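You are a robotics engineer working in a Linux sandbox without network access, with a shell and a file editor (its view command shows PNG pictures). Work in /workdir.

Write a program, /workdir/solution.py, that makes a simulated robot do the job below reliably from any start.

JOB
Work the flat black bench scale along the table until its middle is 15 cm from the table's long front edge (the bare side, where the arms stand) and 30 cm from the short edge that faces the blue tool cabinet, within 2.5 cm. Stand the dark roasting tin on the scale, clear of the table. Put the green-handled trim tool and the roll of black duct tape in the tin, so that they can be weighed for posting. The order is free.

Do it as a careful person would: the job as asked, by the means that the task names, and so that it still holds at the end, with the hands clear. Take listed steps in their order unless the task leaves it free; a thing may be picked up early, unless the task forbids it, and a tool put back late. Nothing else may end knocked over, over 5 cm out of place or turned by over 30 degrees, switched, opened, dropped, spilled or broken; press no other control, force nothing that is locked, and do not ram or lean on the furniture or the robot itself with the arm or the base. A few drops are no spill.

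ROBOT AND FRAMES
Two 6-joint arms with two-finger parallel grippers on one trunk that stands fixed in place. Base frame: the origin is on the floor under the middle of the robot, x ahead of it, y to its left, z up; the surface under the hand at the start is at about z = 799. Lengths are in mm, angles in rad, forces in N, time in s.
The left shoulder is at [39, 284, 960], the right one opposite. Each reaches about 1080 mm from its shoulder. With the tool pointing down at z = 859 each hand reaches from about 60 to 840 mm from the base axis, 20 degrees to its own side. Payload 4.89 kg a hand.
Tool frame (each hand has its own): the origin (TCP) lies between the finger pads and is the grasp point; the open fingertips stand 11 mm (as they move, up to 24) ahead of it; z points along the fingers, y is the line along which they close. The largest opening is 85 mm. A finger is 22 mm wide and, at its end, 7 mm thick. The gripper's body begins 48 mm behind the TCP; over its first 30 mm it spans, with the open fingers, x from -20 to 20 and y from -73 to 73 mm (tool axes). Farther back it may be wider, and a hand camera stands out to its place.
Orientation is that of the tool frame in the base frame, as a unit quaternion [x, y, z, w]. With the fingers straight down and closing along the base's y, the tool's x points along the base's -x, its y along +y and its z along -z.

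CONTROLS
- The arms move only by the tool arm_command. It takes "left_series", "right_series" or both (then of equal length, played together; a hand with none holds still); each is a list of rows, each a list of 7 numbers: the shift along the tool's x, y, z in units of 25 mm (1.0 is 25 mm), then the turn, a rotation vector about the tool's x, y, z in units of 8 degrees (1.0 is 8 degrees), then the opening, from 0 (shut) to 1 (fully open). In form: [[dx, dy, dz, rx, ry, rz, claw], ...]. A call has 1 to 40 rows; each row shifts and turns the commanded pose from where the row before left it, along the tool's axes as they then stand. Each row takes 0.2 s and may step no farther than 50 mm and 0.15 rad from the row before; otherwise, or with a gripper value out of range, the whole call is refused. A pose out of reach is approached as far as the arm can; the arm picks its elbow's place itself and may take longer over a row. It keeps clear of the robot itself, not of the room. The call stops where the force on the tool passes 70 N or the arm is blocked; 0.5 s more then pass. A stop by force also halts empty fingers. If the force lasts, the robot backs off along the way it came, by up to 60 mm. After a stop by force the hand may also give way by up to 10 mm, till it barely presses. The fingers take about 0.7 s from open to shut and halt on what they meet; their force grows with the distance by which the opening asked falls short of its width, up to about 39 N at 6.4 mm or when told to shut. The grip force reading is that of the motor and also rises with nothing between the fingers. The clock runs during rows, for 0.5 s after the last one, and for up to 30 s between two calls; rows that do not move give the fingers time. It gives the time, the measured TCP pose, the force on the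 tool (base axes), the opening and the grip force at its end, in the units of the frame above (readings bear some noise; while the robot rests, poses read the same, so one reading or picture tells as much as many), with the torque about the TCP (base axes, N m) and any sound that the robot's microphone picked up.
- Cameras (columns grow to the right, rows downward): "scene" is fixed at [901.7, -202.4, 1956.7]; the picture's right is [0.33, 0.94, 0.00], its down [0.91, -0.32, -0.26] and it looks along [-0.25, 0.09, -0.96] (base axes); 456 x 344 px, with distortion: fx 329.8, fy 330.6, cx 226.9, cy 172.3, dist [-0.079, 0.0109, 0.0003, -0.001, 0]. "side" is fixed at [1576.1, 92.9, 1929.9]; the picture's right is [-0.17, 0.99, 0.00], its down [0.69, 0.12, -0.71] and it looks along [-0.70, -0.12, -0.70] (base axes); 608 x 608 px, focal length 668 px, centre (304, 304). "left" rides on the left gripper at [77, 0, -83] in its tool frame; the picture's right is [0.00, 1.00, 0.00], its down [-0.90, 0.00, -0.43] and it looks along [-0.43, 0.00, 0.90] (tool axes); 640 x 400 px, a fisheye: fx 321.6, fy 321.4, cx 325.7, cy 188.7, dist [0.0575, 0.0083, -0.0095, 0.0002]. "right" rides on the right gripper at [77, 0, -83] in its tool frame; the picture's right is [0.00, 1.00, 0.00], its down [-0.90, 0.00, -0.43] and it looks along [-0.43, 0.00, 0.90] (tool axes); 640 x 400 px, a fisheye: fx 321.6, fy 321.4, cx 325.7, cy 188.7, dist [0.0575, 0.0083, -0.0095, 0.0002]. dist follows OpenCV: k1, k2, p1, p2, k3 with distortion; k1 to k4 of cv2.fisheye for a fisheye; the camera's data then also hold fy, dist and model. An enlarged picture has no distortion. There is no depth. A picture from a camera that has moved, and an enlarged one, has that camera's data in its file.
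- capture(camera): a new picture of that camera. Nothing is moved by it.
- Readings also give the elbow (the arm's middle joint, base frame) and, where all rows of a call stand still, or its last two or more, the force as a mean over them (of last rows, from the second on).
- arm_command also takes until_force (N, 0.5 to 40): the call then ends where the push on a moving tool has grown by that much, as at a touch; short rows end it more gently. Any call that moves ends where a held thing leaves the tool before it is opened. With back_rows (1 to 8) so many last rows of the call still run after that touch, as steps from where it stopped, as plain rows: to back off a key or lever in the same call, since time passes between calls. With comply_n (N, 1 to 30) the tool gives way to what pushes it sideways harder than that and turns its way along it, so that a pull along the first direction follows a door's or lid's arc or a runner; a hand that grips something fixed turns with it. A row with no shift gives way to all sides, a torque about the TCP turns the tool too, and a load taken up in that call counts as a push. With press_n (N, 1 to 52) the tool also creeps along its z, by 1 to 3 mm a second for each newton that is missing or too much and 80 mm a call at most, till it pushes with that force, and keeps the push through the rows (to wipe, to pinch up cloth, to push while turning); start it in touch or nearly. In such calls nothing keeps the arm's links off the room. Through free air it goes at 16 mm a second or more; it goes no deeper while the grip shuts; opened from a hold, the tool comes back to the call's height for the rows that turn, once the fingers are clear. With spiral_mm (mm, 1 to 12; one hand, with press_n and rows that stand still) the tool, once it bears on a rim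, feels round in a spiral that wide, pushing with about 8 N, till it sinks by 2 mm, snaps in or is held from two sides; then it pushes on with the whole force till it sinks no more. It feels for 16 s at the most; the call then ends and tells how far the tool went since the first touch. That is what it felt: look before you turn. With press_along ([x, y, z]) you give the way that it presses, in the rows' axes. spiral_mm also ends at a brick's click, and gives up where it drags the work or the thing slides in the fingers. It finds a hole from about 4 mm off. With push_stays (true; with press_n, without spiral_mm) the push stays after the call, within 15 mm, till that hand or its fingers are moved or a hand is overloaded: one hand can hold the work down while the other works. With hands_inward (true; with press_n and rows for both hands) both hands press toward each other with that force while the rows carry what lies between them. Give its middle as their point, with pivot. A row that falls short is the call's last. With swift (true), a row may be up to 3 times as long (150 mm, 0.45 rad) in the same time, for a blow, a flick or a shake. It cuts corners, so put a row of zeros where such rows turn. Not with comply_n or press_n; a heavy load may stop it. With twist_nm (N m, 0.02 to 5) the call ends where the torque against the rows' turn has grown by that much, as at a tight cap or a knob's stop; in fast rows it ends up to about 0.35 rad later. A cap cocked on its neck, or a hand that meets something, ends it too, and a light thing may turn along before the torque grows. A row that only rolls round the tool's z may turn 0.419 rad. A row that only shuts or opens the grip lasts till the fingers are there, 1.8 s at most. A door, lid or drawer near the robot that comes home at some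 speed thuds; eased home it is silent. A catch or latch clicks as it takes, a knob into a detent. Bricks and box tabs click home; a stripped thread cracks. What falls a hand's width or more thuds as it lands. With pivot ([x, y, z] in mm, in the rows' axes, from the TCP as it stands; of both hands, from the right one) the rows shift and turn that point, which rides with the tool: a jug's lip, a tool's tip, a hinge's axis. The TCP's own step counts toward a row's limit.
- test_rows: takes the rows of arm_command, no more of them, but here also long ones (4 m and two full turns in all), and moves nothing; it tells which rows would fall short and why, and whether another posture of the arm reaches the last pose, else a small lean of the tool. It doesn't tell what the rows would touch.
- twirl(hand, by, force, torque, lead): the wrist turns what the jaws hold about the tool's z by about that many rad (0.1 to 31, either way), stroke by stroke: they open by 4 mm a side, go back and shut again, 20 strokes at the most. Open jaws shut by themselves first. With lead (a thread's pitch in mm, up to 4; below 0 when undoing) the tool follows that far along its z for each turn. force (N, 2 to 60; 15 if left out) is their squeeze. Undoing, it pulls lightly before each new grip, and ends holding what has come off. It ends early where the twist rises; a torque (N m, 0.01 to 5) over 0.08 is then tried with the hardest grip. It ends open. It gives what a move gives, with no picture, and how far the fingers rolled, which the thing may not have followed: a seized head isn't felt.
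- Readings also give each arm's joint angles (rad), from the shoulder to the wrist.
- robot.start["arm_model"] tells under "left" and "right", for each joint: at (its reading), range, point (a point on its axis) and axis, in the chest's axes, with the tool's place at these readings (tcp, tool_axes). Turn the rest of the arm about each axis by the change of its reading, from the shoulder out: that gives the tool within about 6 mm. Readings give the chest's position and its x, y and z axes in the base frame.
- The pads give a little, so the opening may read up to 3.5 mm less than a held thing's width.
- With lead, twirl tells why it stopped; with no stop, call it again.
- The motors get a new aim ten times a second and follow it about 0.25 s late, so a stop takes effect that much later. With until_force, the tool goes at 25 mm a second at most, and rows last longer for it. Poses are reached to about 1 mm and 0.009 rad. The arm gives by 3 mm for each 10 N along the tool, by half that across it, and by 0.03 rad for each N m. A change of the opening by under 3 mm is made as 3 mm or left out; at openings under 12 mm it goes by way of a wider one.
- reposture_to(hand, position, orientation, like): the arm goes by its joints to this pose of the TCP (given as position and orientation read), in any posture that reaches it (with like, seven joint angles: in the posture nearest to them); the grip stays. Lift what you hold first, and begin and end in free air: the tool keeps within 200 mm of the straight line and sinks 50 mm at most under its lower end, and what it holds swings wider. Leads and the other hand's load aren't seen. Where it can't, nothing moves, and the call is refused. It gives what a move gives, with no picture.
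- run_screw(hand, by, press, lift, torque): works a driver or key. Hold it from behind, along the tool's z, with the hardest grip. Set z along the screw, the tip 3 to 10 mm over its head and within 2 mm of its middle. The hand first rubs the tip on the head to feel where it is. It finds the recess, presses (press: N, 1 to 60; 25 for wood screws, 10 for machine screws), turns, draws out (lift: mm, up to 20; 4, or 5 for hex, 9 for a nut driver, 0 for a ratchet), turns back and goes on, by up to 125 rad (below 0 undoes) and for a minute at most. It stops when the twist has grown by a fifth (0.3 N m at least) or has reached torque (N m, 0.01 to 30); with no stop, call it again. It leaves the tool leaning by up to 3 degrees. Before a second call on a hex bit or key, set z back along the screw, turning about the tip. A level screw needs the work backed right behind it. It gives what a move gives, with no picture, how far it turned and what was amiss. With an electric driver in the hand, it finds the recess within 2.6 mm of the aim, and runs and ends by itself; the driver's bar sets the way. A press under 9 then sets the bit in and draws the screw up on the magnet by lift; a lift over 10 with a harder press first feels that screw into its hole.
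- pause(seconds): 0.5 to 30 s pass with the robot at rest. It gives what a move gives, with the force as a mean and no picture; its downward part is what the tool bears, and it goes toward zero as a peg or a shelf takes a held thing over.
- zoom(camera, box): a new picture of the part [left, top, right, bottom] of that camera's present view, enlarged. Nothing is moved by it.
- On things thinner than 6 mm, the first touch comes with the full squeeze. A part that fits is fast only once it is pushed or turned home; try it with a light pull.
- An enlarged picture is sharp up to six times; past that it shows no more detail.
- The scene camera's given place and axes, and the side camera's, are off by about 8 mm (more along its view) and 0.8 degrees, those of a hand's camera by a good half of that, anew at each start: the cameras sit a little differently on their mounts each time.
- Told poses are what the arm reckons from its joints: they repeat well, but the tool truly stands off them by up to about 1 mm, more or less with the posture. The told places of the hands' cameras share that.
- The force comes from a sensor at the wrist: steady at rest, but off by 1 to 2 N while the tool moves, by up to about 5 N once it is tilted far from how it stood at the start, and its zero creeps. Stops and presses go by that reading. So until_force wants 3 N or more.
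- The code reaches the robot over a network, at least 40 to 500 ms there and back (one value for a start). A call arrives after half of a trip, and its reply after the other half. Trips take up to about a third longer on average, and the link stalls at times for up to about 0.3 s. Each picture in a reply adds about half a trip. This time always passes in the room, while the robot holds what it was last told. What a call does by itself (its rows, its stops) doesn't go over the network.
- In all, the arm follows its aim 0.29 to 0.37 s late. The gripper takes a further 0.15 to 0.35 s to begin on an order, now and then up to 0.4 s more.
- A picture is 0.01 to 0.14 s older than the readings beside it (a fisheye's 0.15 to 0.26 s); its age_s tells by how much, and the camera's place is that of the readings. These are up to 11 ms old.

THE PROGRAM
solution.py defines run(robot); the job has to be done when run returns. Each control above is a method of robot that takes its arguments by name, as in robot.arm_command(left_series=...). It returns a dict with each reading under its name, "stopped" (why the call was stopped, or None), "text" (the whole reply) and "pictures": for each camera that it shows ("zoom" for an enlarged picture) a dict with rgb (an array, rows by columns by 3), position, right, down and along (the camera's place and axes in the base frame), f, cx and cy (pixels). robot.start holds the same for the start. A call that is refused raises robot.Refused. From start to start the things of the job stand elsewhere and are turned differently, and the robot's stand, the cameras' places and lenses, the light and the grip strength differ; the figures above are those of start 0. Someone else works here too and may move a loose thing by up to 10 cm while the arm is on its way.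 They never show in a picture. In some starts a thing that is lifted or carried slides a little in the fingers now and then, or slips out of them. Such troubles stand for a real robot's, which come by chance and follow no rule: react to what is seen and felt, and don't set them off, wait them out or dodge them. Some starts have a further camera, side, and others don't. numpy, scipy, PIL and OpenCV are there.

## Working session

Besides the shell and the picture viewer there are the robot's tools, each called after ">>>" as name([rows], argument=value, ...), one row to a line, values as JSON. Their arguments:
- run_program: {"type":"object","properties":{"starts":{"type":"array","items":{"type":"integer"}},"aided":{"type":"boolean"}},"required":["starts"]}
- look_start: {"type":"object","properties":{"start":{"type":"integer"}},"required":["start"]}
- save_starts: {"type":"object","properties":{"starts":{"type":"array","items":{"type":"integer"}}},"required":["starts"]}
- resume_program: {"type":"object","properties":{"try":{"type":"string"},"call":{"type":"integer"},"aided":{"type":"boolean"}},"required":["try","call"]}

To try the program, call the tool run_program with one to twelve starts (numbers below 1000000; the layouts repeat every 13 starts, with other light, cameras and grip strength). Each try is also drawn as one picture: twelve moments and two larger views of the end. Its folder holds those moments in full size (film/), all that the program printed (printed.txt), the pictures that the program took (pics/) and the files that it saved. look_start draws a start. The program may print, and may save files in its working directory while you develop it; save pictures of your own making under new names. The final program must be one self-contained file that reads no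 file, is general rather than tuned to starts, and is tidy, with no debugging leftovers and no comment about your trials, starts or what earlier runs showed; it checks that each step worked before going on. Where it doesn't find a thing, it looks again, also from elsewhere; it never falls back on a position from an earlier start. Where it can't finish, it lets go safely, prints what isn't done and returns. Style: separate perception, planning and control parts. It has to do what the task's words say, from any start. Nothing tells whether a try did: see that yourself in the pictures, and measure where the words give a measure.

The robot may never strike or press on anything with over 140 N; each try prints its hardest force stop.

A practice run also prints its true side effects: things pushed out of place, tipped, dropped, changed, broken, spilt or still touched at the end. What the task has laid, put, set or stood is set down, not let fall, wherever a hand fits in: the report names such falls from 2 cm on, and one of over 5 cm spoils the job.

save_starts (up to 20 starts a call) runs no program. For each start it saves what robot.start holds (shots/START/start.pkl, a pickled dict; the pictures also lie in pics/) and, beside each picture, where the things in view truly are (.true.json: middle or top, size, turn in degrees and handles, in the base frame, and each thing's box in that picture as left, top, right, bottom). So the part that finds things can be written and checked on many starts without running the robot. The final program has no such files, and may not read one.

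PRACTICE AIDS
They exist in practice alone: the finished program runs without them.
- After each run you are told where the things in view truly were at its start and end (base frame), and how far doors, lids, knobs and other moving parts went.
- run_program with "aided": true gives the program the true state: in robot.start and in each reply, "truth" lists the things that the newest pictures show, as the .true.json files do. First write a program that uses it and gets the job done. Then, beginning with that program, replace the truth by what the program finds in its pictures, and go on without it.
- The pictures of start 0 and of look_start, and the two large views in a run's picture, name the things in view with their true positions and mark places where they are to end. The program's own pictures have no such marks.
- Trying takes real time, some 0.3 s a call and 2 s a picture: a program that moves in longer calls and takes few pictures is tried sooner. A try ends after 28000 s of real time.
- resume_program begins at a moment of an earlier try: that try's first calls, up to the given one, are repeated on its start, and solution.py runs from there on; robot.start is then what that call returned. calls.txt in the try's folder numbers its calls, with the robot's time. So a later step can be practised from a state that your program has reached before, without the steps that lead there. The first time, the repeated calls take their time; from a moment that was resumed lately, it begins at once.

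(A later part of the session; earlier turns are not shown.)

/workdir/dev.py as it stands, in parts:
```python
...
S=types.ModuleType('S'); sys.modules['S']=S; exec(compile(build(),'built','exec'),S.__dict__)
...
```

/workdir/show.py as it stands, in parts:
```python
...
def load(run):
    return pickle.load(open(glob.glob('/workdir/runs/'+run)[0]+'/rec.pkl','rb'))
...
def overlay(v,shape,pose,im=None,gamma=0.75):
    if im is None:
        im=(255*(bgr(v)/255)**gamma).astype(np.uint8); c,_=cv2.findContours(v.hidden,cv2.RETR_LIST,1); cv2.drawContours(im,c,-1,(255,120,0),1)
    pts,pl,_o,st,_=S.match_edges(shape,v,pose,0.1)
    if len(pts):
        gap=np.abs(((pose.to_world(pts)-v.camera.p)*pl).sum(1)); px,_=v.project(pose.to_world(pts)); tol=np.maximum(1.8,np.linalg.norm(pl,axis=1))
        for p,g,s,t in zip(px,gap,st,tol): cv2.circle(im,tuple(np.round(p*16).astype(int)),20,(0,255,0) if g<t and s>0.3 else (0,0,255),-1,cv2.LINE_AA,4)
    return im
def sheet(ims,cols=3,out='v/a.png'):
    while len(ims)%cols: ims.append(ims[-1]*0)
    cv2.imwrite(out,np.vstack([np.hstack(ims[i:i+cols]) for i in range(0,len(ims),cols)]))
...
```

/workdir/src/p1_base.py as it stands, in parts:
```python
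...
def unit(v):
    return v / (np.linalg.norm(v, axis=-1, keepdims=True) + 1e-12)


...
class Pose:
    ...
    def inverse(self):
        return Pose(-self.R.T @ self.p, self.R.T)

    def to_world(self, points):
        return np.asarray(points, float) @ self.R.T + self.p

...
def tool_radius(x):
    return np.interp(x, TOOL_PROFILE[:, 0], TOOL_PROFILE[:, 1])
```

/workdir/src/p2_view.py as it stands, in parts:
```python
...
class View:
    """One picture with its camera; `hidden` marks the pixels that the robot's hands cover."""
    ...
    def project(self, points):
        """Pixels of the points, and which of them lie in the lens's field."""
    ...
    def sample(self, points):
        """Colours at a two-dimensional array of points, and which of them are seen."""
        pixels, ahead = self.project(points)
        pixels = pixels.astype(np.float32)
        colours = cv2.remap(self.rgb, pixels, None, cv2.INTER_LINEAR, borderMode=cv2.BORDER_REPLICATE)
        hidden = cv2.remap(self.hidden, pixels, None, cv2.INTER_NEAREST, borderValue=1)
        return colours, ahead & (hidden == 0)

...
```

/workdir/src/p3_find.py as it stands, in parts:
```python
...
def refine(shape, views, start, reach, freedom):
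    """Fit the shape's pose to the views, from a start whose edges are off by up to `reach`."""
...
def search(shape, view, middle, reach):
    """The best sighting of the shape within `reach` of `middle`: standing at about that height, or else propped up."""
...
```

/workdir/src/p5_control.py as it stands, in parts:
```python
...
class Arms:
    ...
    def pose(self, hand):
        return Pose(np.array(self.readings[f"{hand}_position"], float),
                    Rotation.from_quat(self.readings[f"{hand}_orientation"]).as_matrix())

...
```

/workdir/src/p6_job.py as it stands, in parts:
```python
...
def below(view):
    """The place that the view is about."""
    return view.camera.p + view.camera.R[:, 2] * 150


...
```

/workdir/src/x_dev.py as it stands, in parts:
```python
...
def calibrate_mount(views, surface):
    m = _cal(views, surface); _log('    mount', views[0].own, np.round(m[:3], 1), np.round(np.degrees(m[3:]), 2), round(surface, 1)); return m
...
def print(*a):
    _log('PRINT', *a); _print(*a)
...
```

View /workdir/runs/017_start803152/film.png

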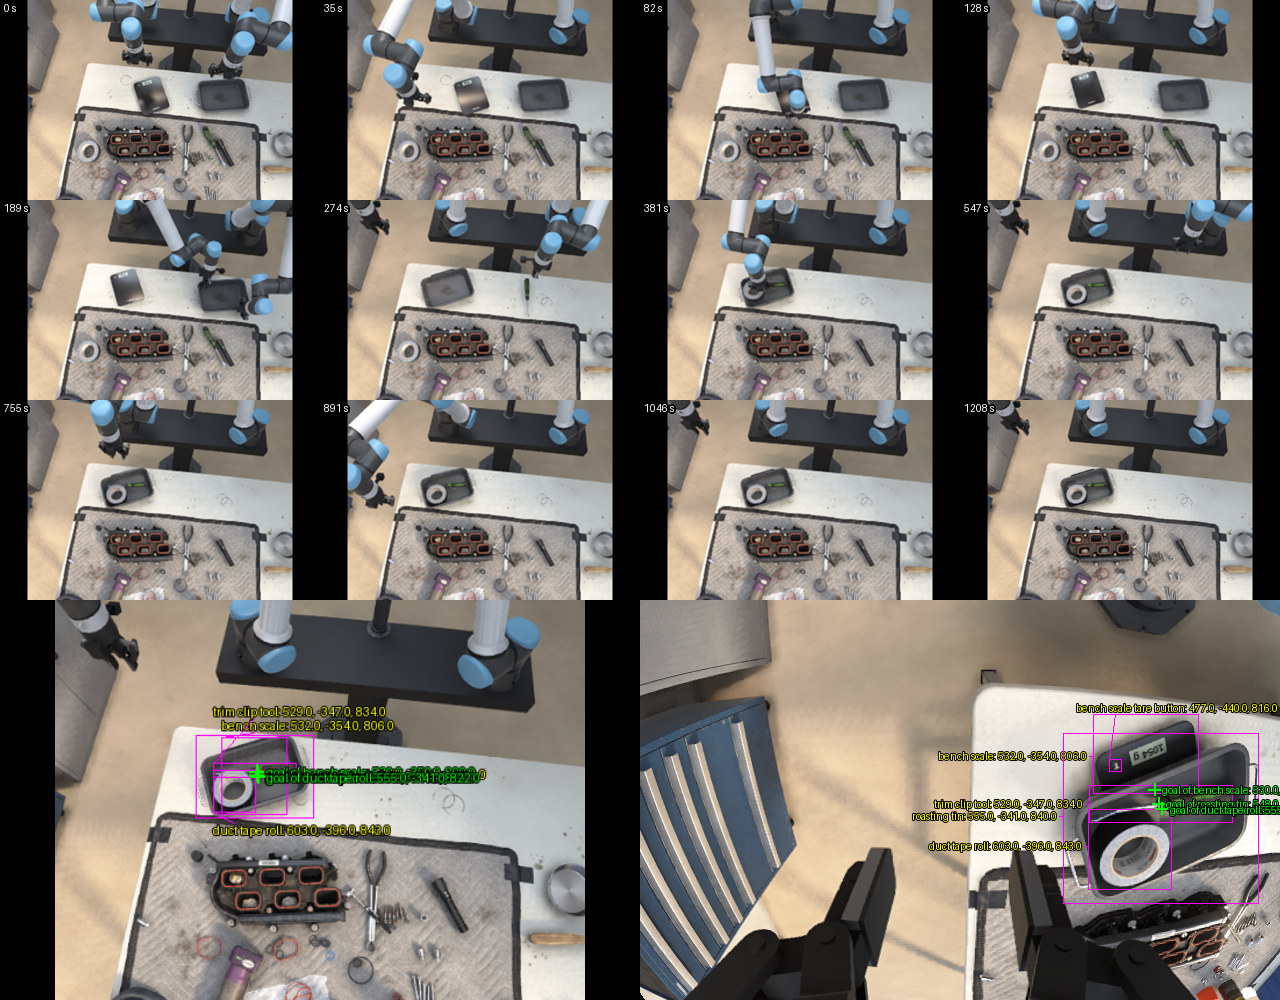

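View /workdir/runs/017_start4571/film.png

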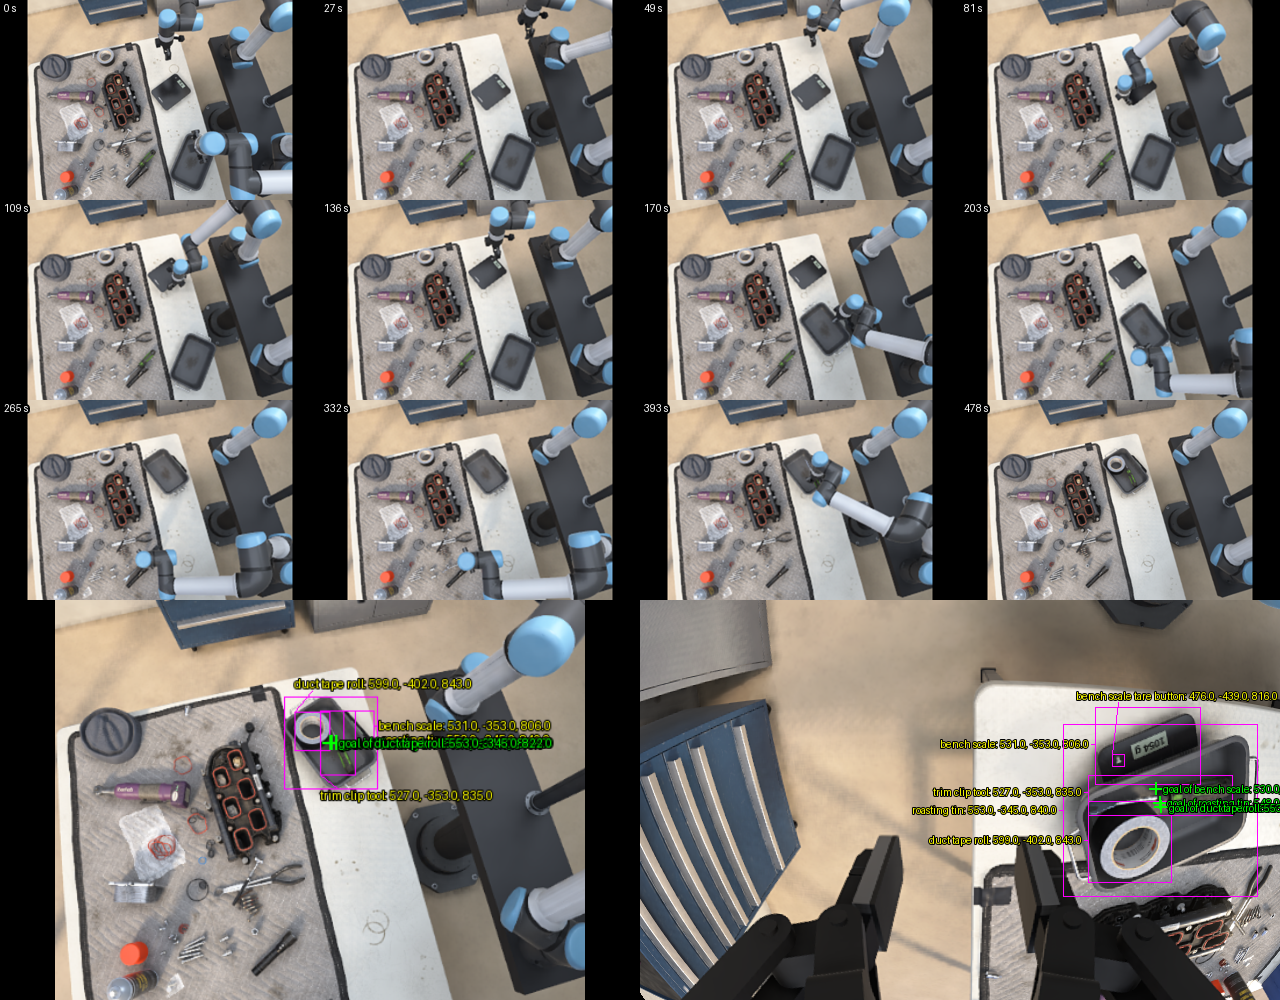

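```bash
cd /workdir && ls runs/017_start803152/pics | grep -v json | tr '\n' ' '; echo; cat show.py; cat tp.py; cat src/x_dev.py; cat mk.sh; cat ed.py
```

```text
000_left.png 000_right.png 000_scene.png 000_side.png 005_left.png 009_left.png 013_left.png 017_left.png 022_right.png 026_right.png 030_right.png 034_right.png 041_right.png 046_right.png 051_right.png 058_right.png 063_right.png 068_right.png 076_right.png 080_right.png 085_right.png 091_right.png 096_left.png 101_left.png 106_left.png 111_right.png 116_right.png 121_right.png 129_right.png 134_left.png 139_left.png 144_left.png 148_left.png 154_right.png 158_left.png 162_left.png 167_left.png 172_left.png 176_left.png 180_left.png 184_left.png 191_right.png 194_right.png 201_right.png 205_right.png 208_right.png 212_right.png 217_right.png 221_right.png 224_right.png 229_right.png 234_right.png 238_right.png 241_right.png 245_right.png 249_left.png 252_left.png 256_left.png 260_right.png 265_left.png 268_left.png 271_left.png 276_right.png 279_right.png 282_right.png 287_left.png 290_left.png 293_left.png 296_left.png 301_right.png 304_right.png 307_right.png 310_right.png 315_left.png 318_left.png 322_left.png 326_right.png 330_left.png 334_left.png 337_left.png 341_right.png 344_right.png 348_right.png 352_left.png 355_left.png 358_left.png 361_left.png 366_right.png 369_right.png 372_right.png 375_right.png 380_left.png 383_left.png 386_left.png 390_right.png 395_left.png 398_left.png 401_left.png 405_right.png 408_right.png 412_right.png 416_left.png 419_left.png 422_left.png 425_left.png 429_right.png 433_right.png 436_right.png 439_right.png 443_left.png 446_left.png 450_left.png 454_right.png 458_left.png 461_left.png 464_left.png 469_right.png 472_right.png 475_right.png 479_left.png 482_left.png 485_left.png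 488_left.png 493_right.png 496_right.png 499_right.png 502_right.png 506_left.png 509_left.png 514_left.png 518_right.png 521_right.png 524_right.png 527_right.png 530_right.png 
# show.py RUN call[:shape] ... : draw logged sightings
from dev import *
SH={s.name:s for s in (S.CORNER,S.SCALE,S.TIN,S.TAPE,S.TOOL)}
def load(run):
    return pickle.load(open(glob.glob('/workdir/runs/'+run)[0]+'/rec.pkl','rb'))
def view_of(e):
    v=S.View(e['lens']); v.camera=S.Pose(*e['cam']); v.hidden=np.unpackbits(e['hidden'])[:v.hidden.size].reshape(v.hidden.shape); return v
def overlay(v,shape,pose,im=None,gamma=0.75):
    if im is None:
        im=(255*(bgr(v)/255)**gamma).astype(np.uint8); c,_=cv2.findContours(v.hidden,cv2.RETR_LIST,1); cv2.drawContours(im,c,-1,(255,120,0),1)
    pts,pl,_o,st,_=S.match_edges(shape,v,pose,0.1)
    if len(pts):
        gap=np.abs(((pose.to_world(pts)-v.camera.p)*pl).sum(1)); px,_=v.project(pose.to_world(pts)); tol=np.maximum(1.8,np.linalg.norm(pl,axis=1))
        for p,g,s,t in zip(px,gap,st,tol): cv2.circle(im,tuple(np.round(p*16).astype(int)),20,(0,255,0) if g<t and s>0.3 else (0,0,255),-1,cv2.LINE_AA,4)
    return im
def sheet(ims,cols=3,out='v/a.png'):
    while len(ims)%cols: ims.append(ims[-1]*0)
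    cv2.imwrite(out,np.vstack([np.hstack(ims[i:i+cols]) for i in range(0,len(ims),cols)]))
if __name__=='__main__':
    rec,seen=load(sys.argv[1]); ims=[]
    for a in sys.argv[2:]:
        if '_' in a: rec,seen=load(a); continue
        es=[e for e in seen if e['call']==int(a)]; im=None
        for e in {e['shape']:e for e in es}.values(): im=overlay(view_of(e),SH[e['shape']],S.Pose(*e['pose']),im)
        if im is None: im=list(rec[int(a)][2]['pictures'].values())[0]['rgb'][:,:,::-1].copy()
        cv2.putText(im,a,(5,15),0,0.5,(0,255,255)); ims.append(im)
    sheet(ims)
from show import *
import time,sys
def truth_at(rec,call,name):
    for k in range(call,-1,-1):
        r=rec[k][2]
        if isinstance(r,dict):
            for t in r.get('truth') or []:
                if t['name']==name: return t
N={'scale': 'bench scale', 'tin': 'roasting tin', 'tape': 'duct tape roll', 'trim tool': 'trim clip tool'}
for run,name,lo in (('014_start13','trim tool',129),('013_start16','trim tool',186),('013_start18','tape',153)):
    rec,seen=load(run); done=set(); n=0
    for e in seen:
        if e['shape']!=name or e['call']<lo or not e['kind'].startswith('search') or e['call'] in done: continue
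        done.add(e['call']); sh=SH[name]; t=truth_at(rec,e['call'],N[name])
        if name=='tin' and t['tilt']<2: continue
        n+=1
        if n>7: break
        v=view_of(e); mid=np.array([*e['pose'][0][:2],(819 if run in('013_start16','014_start13') else 800)+sh.height]); t0=time.time()
        s=S.search(sh,v,mid,int(e['kind'][6:]))
        print(run[4:],e['call'],e['kind'],'old %.2f'%e['fit'],s.pose.p.round(0),'t%.0f'%np.degrees(s.pose.tilt),'fit %.2f seen %.2f'%(s.fit,s.seen),t['centre'],t['tilt'],'%.1fs'%(time.time()-t0))


# ---------------- dev only ----------------
import pickle as _pickle, traceback as _tb
_T = []
_REC = []
_TRUTH = {}
_NOW = [0.0]
def _log(*a):
    _T.append('%6.1f ' % _NOW[0] + ' '.join(str(x) for x in a))
def _f(p):
    return '(%.1f %.1f %.1f y%.1f t%.1f)' % (*p.p, math.degrees(p.yaw), math.degrees(p.tilt))
_NAMES = {'scale': 'bench scale', 'tin': 'roasting tin', 'tape': 'duct tape roll', 'trim tool': 'trim clip tool'}
def _tr(shape):
    t = _TRUTH.get(_NAMES.get(shape.name))
    return '' if not t else 'TRUE %s y%s t%s z%s' % (t['centre'], t['yaw'], t['tilt'], t['foot_top_z'])
class _Proxy:
    def __init__(s, r):
        s._r = r; s.start = r.start; s.Refused = r.Refused
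        _REC.append(('start', {}, {k: v for k, v in r.start.items() if k != 'pictures'}))
    def __getattr__(s, name):
        def call(**kw):
            try:
                r = getattr(s._r, name)(**kw)
            except s.Refused as e:
                _REC.append((name, kw, str(e))); _log('#%d' % (len(_REC) - 1), name, 'REFUSED', e); raise
            _REC.append((name, kw, r)); _NOW[0] = r.get('t', _NOW[0])
            for t in r.get('truth') or []: _TRUTH[t['name']] = t
            n = '#%d' % (len(_REC) - 1)
            if name == 'arm_command':
                for h in [h for h in HANDS if h + '_series' in kw]:
                    p = Pose(np.array(r[h + '_position']), Rotation.from_quat(r[h + '_orientation']).as_matrix())
                    y, l = yaw_and_lean(p)
                    _log(n, h[0].upper(), len(kw[h + '_series']), 'uf%s' % kw['until_force'] if 'until_force' in kw else '', r[h + '_position'], 'y%.0f l%.0f' % (math.degrees(y), math.degrees(np.linalg.norm(l))), 'F', r[h + '_force'], 'T', r[h + '_ft_torque'], 'w', r[h + '_width'], 'g%.0f' % r[h + '_finger_force'], (r['stopped'] or '')[:60])
            elif name == 'test_rows':
                _log(n, 'test', r['text'][:130].replace('\n', ' '))
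            elif name == 'capture':
                _log(n, 'capture', kw['camera'])
            return r
        return call
_search, _held, _confirm, _cal = search, search_held, Lookout.confirm, calibrate_mount
_SEEN = []
def _note(kind, shape, view, s, middle=None):
    _log('   ', kind, shape.name, _f(s.pose), 'fit %.2f seen %.2f' % (s.fit, s.seen), _tr(shape))
    _SEEN.append(dict(call=len(_REC) - 1, kind=kind, shape=shape.name, lens=view.lens, cam=(view.camera.p, view.camera.R), hidden=np.packbits(view.hidden), pose=(s.pose.p, s.pose.R), fit=s.fit, seen=s.seen, middle=middle))
def search(shape, view, middle, reach):
    s = _search(shape, view, middle, reach); _note('search%d' % reach, shape, view, s, middle); return s
def search_held(shape, view, hand, expected):
    s = _held(shape, view, hand, expected); _note('held', shape, view, s)
    d = expected.inverse() @ s.pose
    _log('        moved in hand', np.round(d.p, 1), np.round(np.degrees(Rotation.from_matrix(d.R).as_rotvec()), 1)); return s
def _confirm2(self, shape, view, pose, tolerance):
    s = refine(shape, [view], pose, 6, CHECKED); _note('confirm d%.1f' % flat_distance(s.pose.p, pose.p), shape, view, s)
    return _confirm(self, shape, view, pose, tolerance)
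Lookout.confirm = _confirm2
def calibrate_mount(views, surface):
    m = _cal(views, surface); _log('    mount', views[0].own, np.round(m[:3], 1), np.round(np.degrees(m[3:]), 2), round(surface, 1)); return m
_print = print
def print(*a):
    _log('PRINT', *a); _print(*a)
_run = run
def run(robot):
    try:
        _run(_Proxy(robot))
    except Exception:
        _log(_tb.format_exc()); _print(_tb.format_exc()[-800:])
    finally:
        open('trace.txt', 'w').write('\n'.join(_T) + '\n')
        _pickle.dump((_REC, _SEEN), open('rec.pkl', 'wb'))
#!/bin/sh
# mk.sh [dev] [extra file]: build solution.py
cd /workdir
cat src/p*.py > solution.py
[ "$1" = dev ] && cat src/x_dev.py >> solution.py
[ -n "$2" ] && cat "$2" >> solution.py
python3 -m py_compile solution.py && python3 -c "import solution" && wc -l solution.py
def sub(f,a,b,n=1):
    f='/workdir/src/'+f
    s=open(f).read(); assert s.count(a)>=1,(f,a); assert n==0 or s.count(a)==n,(f,a,s.count(a)); open(f,'w').write(s.replace(a,b))
def between(f,a,b,new):
    f='/workdir/src/'+f
    s=open(f).read(); i=s.index(a); j=s.index(b,i) if b else len(s); open(f,'w').write(s[:i]+new+s[j:])
```

```bash
cd /workdir && cp solution.py solution_v016_clean.py && cp -r src src_v016 && python3 - <<'E'
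import cv2,numpy as np
d='runs/017_start803152/pics/'
ns=['158_left','184_left','194_right','238_right','241_right','245_right','249_left','252_left','256_left']
ims=[]
for n in ns:
    im=cv2.imread(d+n+'.png'); cv2.putText(im,n,(5,15),0,0.5,(0,255,255)); ims.append(im)
cv2.imwrite('v/a.png',np.vstack([np.hstack(ims[i:i+3]) for i in range(0,9,3)]))
E
cat runs/017_start803152/pics/238_right.json; ls runs/017_start803152/pics | grep -v json | tail -12 | tr '\n' ' '; cat dev.py; sed -n '120,135p;200,215p' runs/017_start803152/calls.txt | tr '\n' ';'
```

```text
{"position": [427.7, -289.5, 1160.5], "right": [-0.0027, 1.0, 0.005], "down": [0.9013, 0.0003, 0.4331], "along": [0.4331, 0.0056, -0.9013], "f": 321.6, "cx": 325.7, "cy": 188.7, "fy": 321.4, "dist": [0.0575, 0.0083, -0.0095, 0.0002], "model": "fisheye", "age_s": 0.224}493_right.png 496_right.png 499_right.png 502_right.png 506_left.png 509_left.png 514_left.png 518_right.png 521_right.png 524_right.png 527_right.png 530_right.png import glob,pickle,types,sys,numpy as np,cv2,math
def build():
    return ''.join(open(f).read() for f in sorted(glob.glob('/workdir/src/p*.py')))
S=types.ModuleType('S'); sys.modules['S']=S; exec(compile(build(),'built','exec'),S.__dict__)
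def view(l,mount=None):
    st=l['state']
    hands=[(h,S.Pose(np.array(st[h+'_position']),S.Rotation.from_quat(st[h+'_orientation']).as_matrix()),st[h+'_width']) for h in S.HANDS]
    return S.View(l['pic'],hands,l['hand'],mount)
def logs():
    for d in sorted(glob.glob('/workdir/runs/007_start*'),key=lambda s:int(s.split('start')[1])):
        yield int(d.split('start')[1]),pickle.load(open(d+'/log.pkl','rb'))
def bgr(v): return v.rgb[:,:,::-1].clip(0,255).astype(np.uint8).copy()
120 245.7 s capture;121 249.9 s arm_command;122 253.5 s arm_command;123 255.9 s arm_command;124 257.1 s pause;125 257.4 s capture;126 260.5 s arm_command;127 264.5 s arm_command;128 265.8 s pause;129 266.0 s capture;130 274.4 s arm_command;131 275.6 s pause;132 275.8 s capture;133 276.4 s test_rows;134 278.1 s arm_command;135 281.1 s arm_command;200 403.9 s pause;201 404.1 s capture;202 412.2 s arm_command;203 413.4 s pause;204 413.6 s capture;205 423.1 s arm_command;206 424.3 s pause;207 424.6 s capture;208 431.1 s arm_command;209 435.9 s arm_command;210 437.1 s pause;211 437.3 s capture;212 443.9 s arm_command;213 445.2 s pause;214 445.4 s capture;215 456.1 s arm_command;
```

View /workdir/v/a.png

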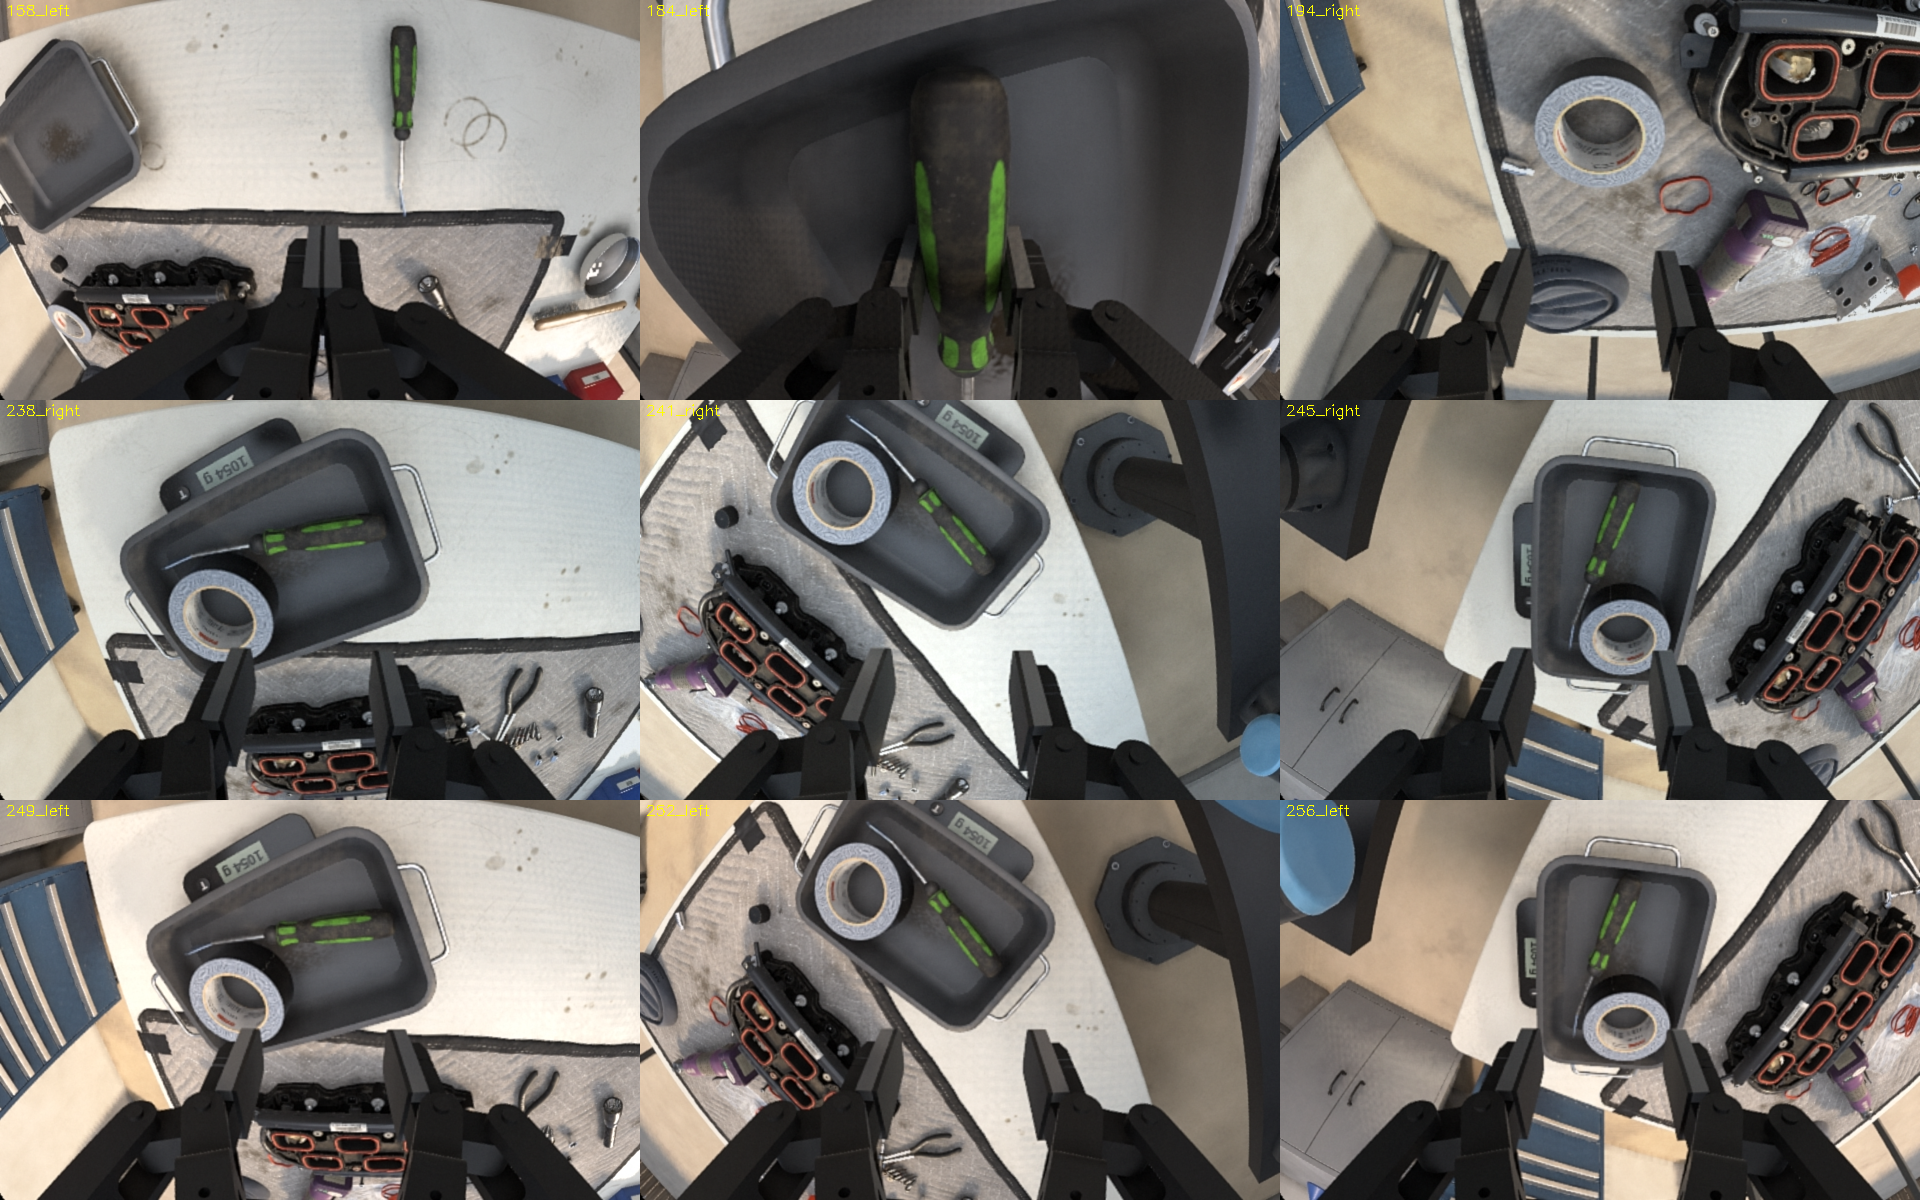

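```bash
cd /workdir && cat > off.py <<'E'
from show import *
import json,os
from PIL import Image
CAM=S.Pose(np.array([77.,0,-83]),np.array([[0,1,0],[-0.9004,0,-0.435],[-0.435,0,0.9004]]).T)
def pic(run,n):
    f=[g for g in glob.glob('/workdir/runs/%s/pics/%03d_*.png'%(run,n)) if 'scene' not in g and 'side' not in g][0]
    p=json.load(open(f[:-4]+'.json')); p['rgb']=np.array(Image.open(f).convert('RGB')); return p,f[:-4].split('_')[-1]
def raw(run,n,opening=85.,mount=None):
    p,h=pic(run,n); cam=S.Pose(np.array(p['position']),np.stack([p[k] for k in('right','down','along')],1))
    return S.View(p,[(h,cam@CAM.inverse(),opening)],h,mount)
def numbers(run):
    return sorted(int(os.path.basename(g)[:3]) for g in glob.glob('/workdir/runs/%s/pics/*.png'%run) if not os.path.basename(g).startswith('000'))
def mounts(run):
    f='/workdir/v/m_%s.pkl'%run
    if not os.path.exists(f):
        ns=numbers(run)[:8]; m={}
        for part in (ns[:4],ns[4:]):
            vs=[raw(run,n) for n in part]; m[vs[0].own]=S.calibrate_mount(vs,800.)
        pickle.dump(m,open(f,'wb'))
    return pickle.load(open(f,'rb'))
def V(run,n,opening=85.):
    return raw(run,n,opening,mounts(run)[pic(run,n)[1]])
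def crop(im,v,pose,size=130,k=3):
    c,_=v.project(pose.to_world((60,0,0))); 
    return cv2.resize(cv2.getRectSubPix(im,(2*size,2*size),tuple(map(float,c))),None,fx=k,fy=k,interpolation=cv2.INTER_CUBIC)
def rpy(pose):
    y,p,r=S.Rotation.from_matrix(pose.R).as_euler('ZYX',degrees=True); return 'y%.0f p%.0f r%.0f'%(y,p,r)
E
python3 - <<'E'
from off import *
run='017_start803152'; print(mounts(run))
ims=[]
for n in (158,238,241,245,249,252):
    v=V(run,n,0 if n==158 else 85)
    mid=np.array([535,-290,819+15.]) if n>158 else np.array([540,130,812.])
    s=S.search(S.TOOL,v,mid,190)
    print(n,s.pose.p.round(1),rpy(s.pose),'%.2f %.2f'%(s.fit,s.seen))
    ims.append(crop(overlay(v,S.TOOL,s.pose),v,s.pose,k=2.4))
sheet(ims)
E
```

```text
{'left': array([ 1.29086422,  1.31979995,  1.9614502 ,  0.0033705 , -0.00299841,
       -0.00500124]), 'right': array([ 5.83671144e+00, -4.09633849e+00,  4.84026946e+00,  5.78376127e-04,
       -5.06420571e-03, -1.31339528e-02])}
158 [487.8 141.4 816.9] y2 p-2 r97 0.85 1.00
238 [ 519.5 -286.   834.1] y-81 p-0 r-0 0.52 1.00
241 [ 519.3 -286.7  834.1] y-81 p0 r-0 0.59 1.00
245 [ 509.6 -277.1  867.7] y-78 p-2 r-30 0.84 1.00
249 [ 522.1 -292.   833.8] y-81 p0 r-0 0.54 1.00
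252 [ 520.  -285.2  834.2] y-81 p0 r-0 0.57 1.00
```

View /workdir/v/a.png

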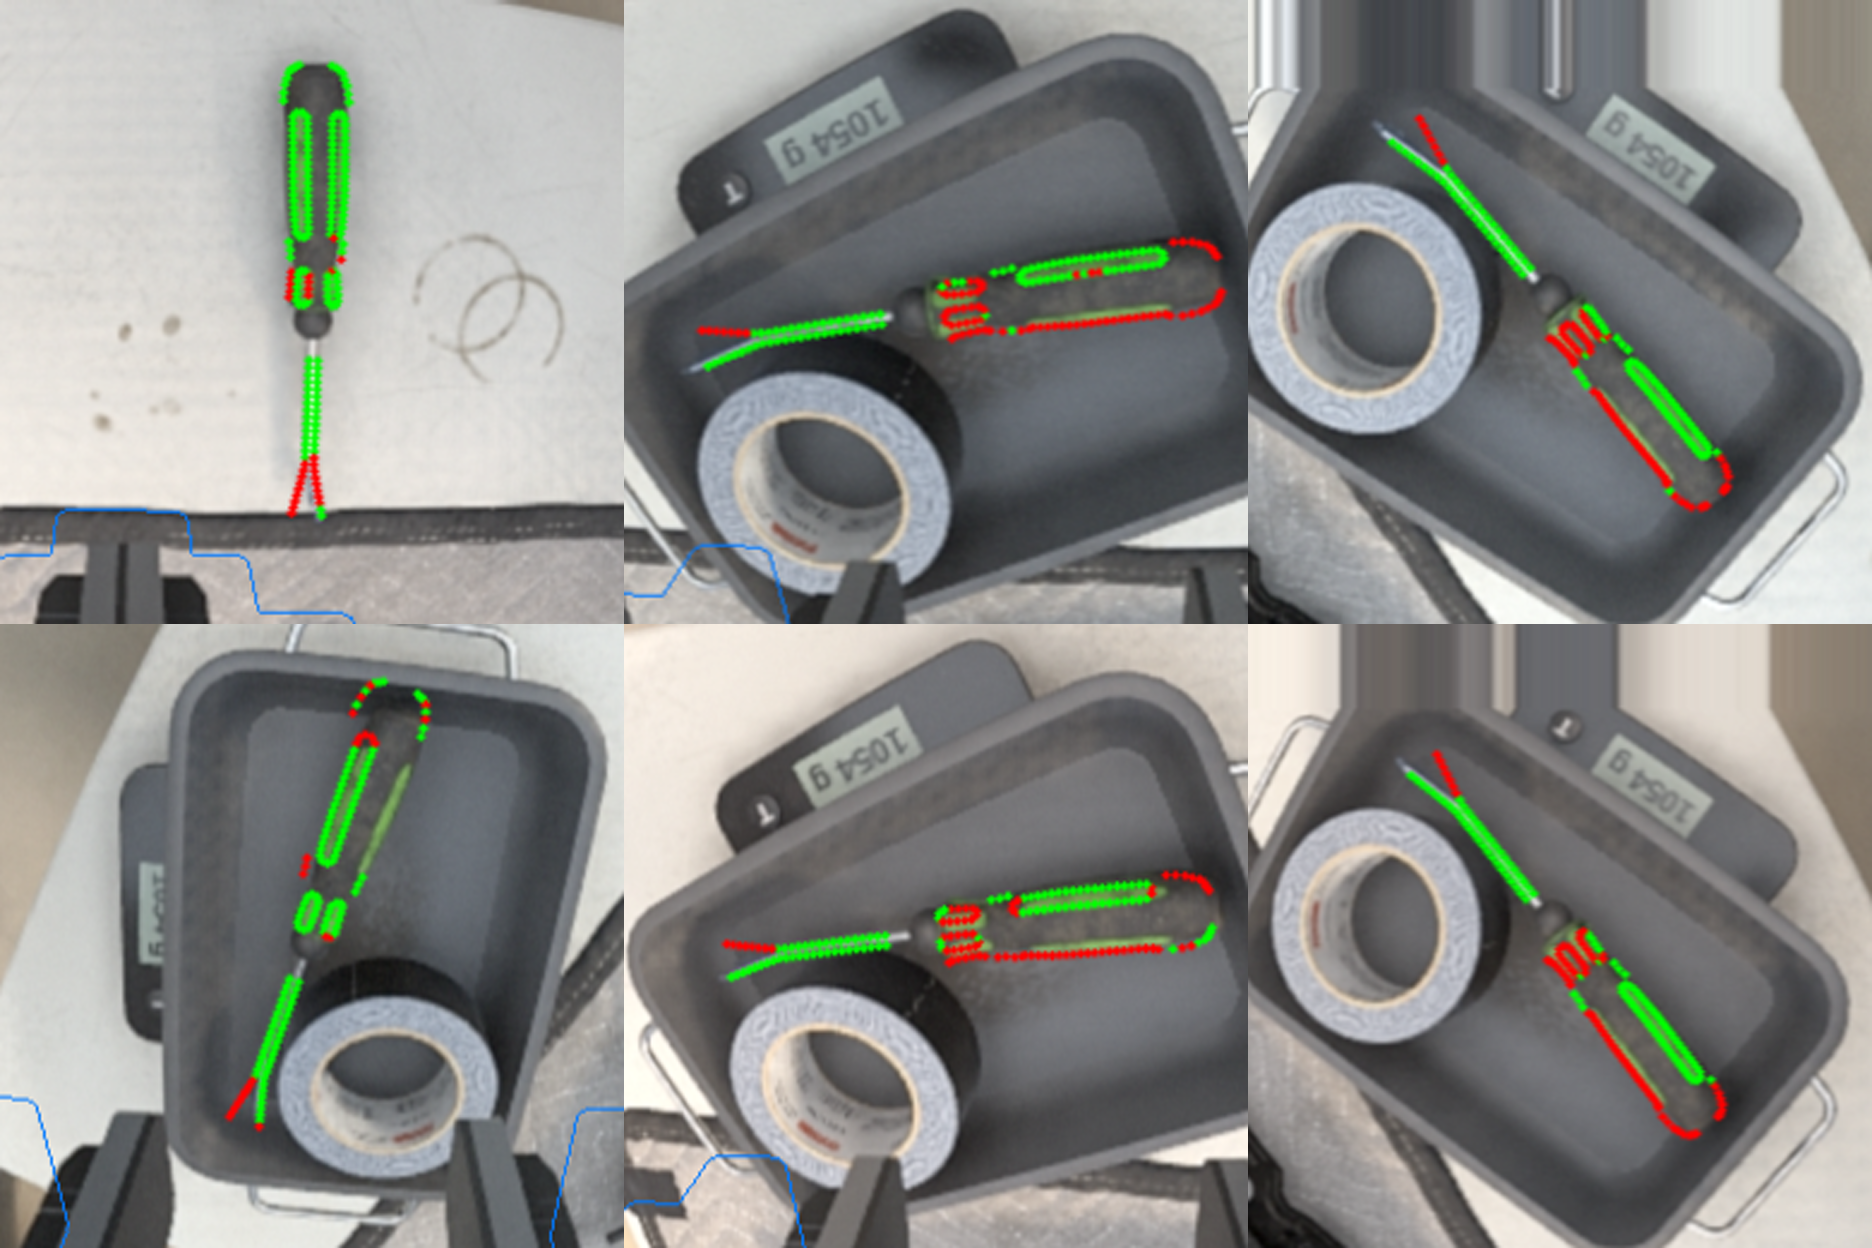

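```bash
cd /workdir && cat > u1.py <<'E'
from off import *
R=S.Rotation
def unwrap(views,pose):
    x=np.arange(-66,82,0.25); a=np.radians(np.arange(-180,180,1.0)); X,A=np.meshgrid(x,a)
    out=np.stack([0*X,np.sin(A),np.cos(A)],-1); P=X[...,None]*[1,0,S.TOOL_AXIS_SLOPE]+S.tool_radius(X)[...,None]*out
    W=pose.to_world(P); N=out@pose.R.T; acc=0; ws=1e-6
    for v in views:
        c,seen=v.sample(W); w=np.clip((S.unit(v.camera.p-W)*N).sum(-1)-0.25,0,1)**4*seen
        acc=acc+c*w[...,None]; ws=ws+w[...,None]
    return (255*(np.clip(acc/ws*1.5,0,255)/255)**0.8).astype(np.uint8)[:,:,::-1].copy()
def marks(im):
    for m,h,a in S.TOOL_PATCHES:
        y=np.degrees(a)+180; hw=np.degrees(3.7/15)
        cv2.rectangle(im,(int((m-h+66)*4),int(y-hw)),(int((m+h+66)*4),int(y+hw)),(0,0,255),1)
    return im
if __name__=='__main__':
    ims=[]
    run='017_start803152'; vs=[V(run,n) for n in (238,241,245,249,252,256)]
    best=None
    for r in (-90,90):
        p=S.Pose(np.array([520,-286,835.]),R.from_euler('ZYX',(-81,0,r),degrees=True).as_matrix())
        for reach in (6,4): s=S.refine(S.TOOL,vs,p,reach,S.HELD); p=s.pose
        print(r,p.p.round(1),rpy(p),s.fit); ims.append(marks(unwrap(vs,p)))
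    v=V(run,158,0); s=S.search(S.TOOL,v,np.array([490,140,812.]),30); ims.append(marks(unwrap([v],s.pose)))
    for run,ns in (('017_start803152',(134,139)),('017_start654321',(134,139)),('016_start104',(134,139))):
        ns=[n for n in numbers(run) if pic(run,n)[1]=='left']; 
        for n in ns[4:]:
            v=V(run,n,48); mid=S.below(v); mid[2]=815
            if mid[0]<600: continue
            s=S.search(S.TOOL,v,mid,190)
            if s.fit>0.9: print(run,n,s.pose.p.round(1),rpy(s.pose),s.fit); ims.append(marks(unwrap([v],s.pose))); break
    sheet(ims)
E
python3 u1.py
```

```text
-90 [ 516.9 -286.5  841.1] y-79 p2 r-85 0.7659355401992798
90 [ 516.9 -286.6  841.4] y-82 p3 r95 0.7602120637893677
017_start803152 134 [782.9 166.5 815.4] y32 p-0 r-0 0.9767779111862183
017_start654321 132 [734.6 217.2 814.8] y32 p-0 r-0 0.9637961983680725
016_start104 133 [682.8 215.5 815.6] y32 p-0 r-0 0.9724108576774597
```

View /workdir/v/a.png

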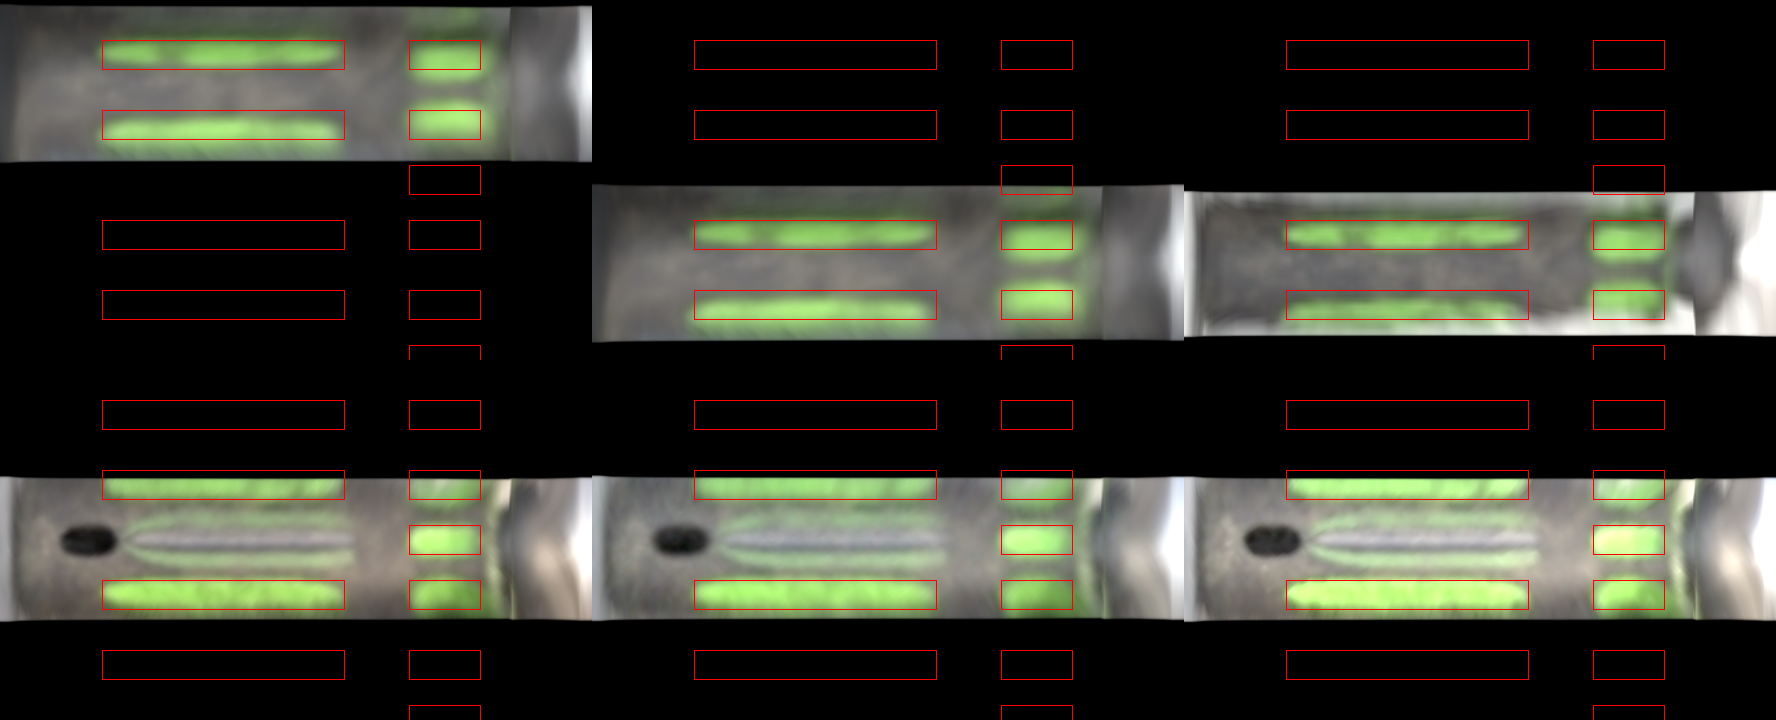

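```bash
cd /workdir && python3 - <<'E'
from off import *
run='017_start4571'
ns=[n for n in numbers(run) if pic(run,n)[1]=='left' and n>150]
print(ns)
ims=[]
for n in ns[2:22]:
    p,h=pic(run,n); im=p['rgb'][:,:,::-1].copy(); cv2.putText(im,'%d %s'%(n,np.round(p['position'])),(5,25),0,0.8,(0,255,255),2); ims.append(cv2.resize(im,None,fx=0.62,fy=0.62,interpolation=cv2.INTER_AREA))
sheet(ims,5)
E
```

```text
[157, 162, 167, 178, 183, 188, 192, 202, 205, 211, 215, 226, 229, 235, 239, 243, 248, 252]
```

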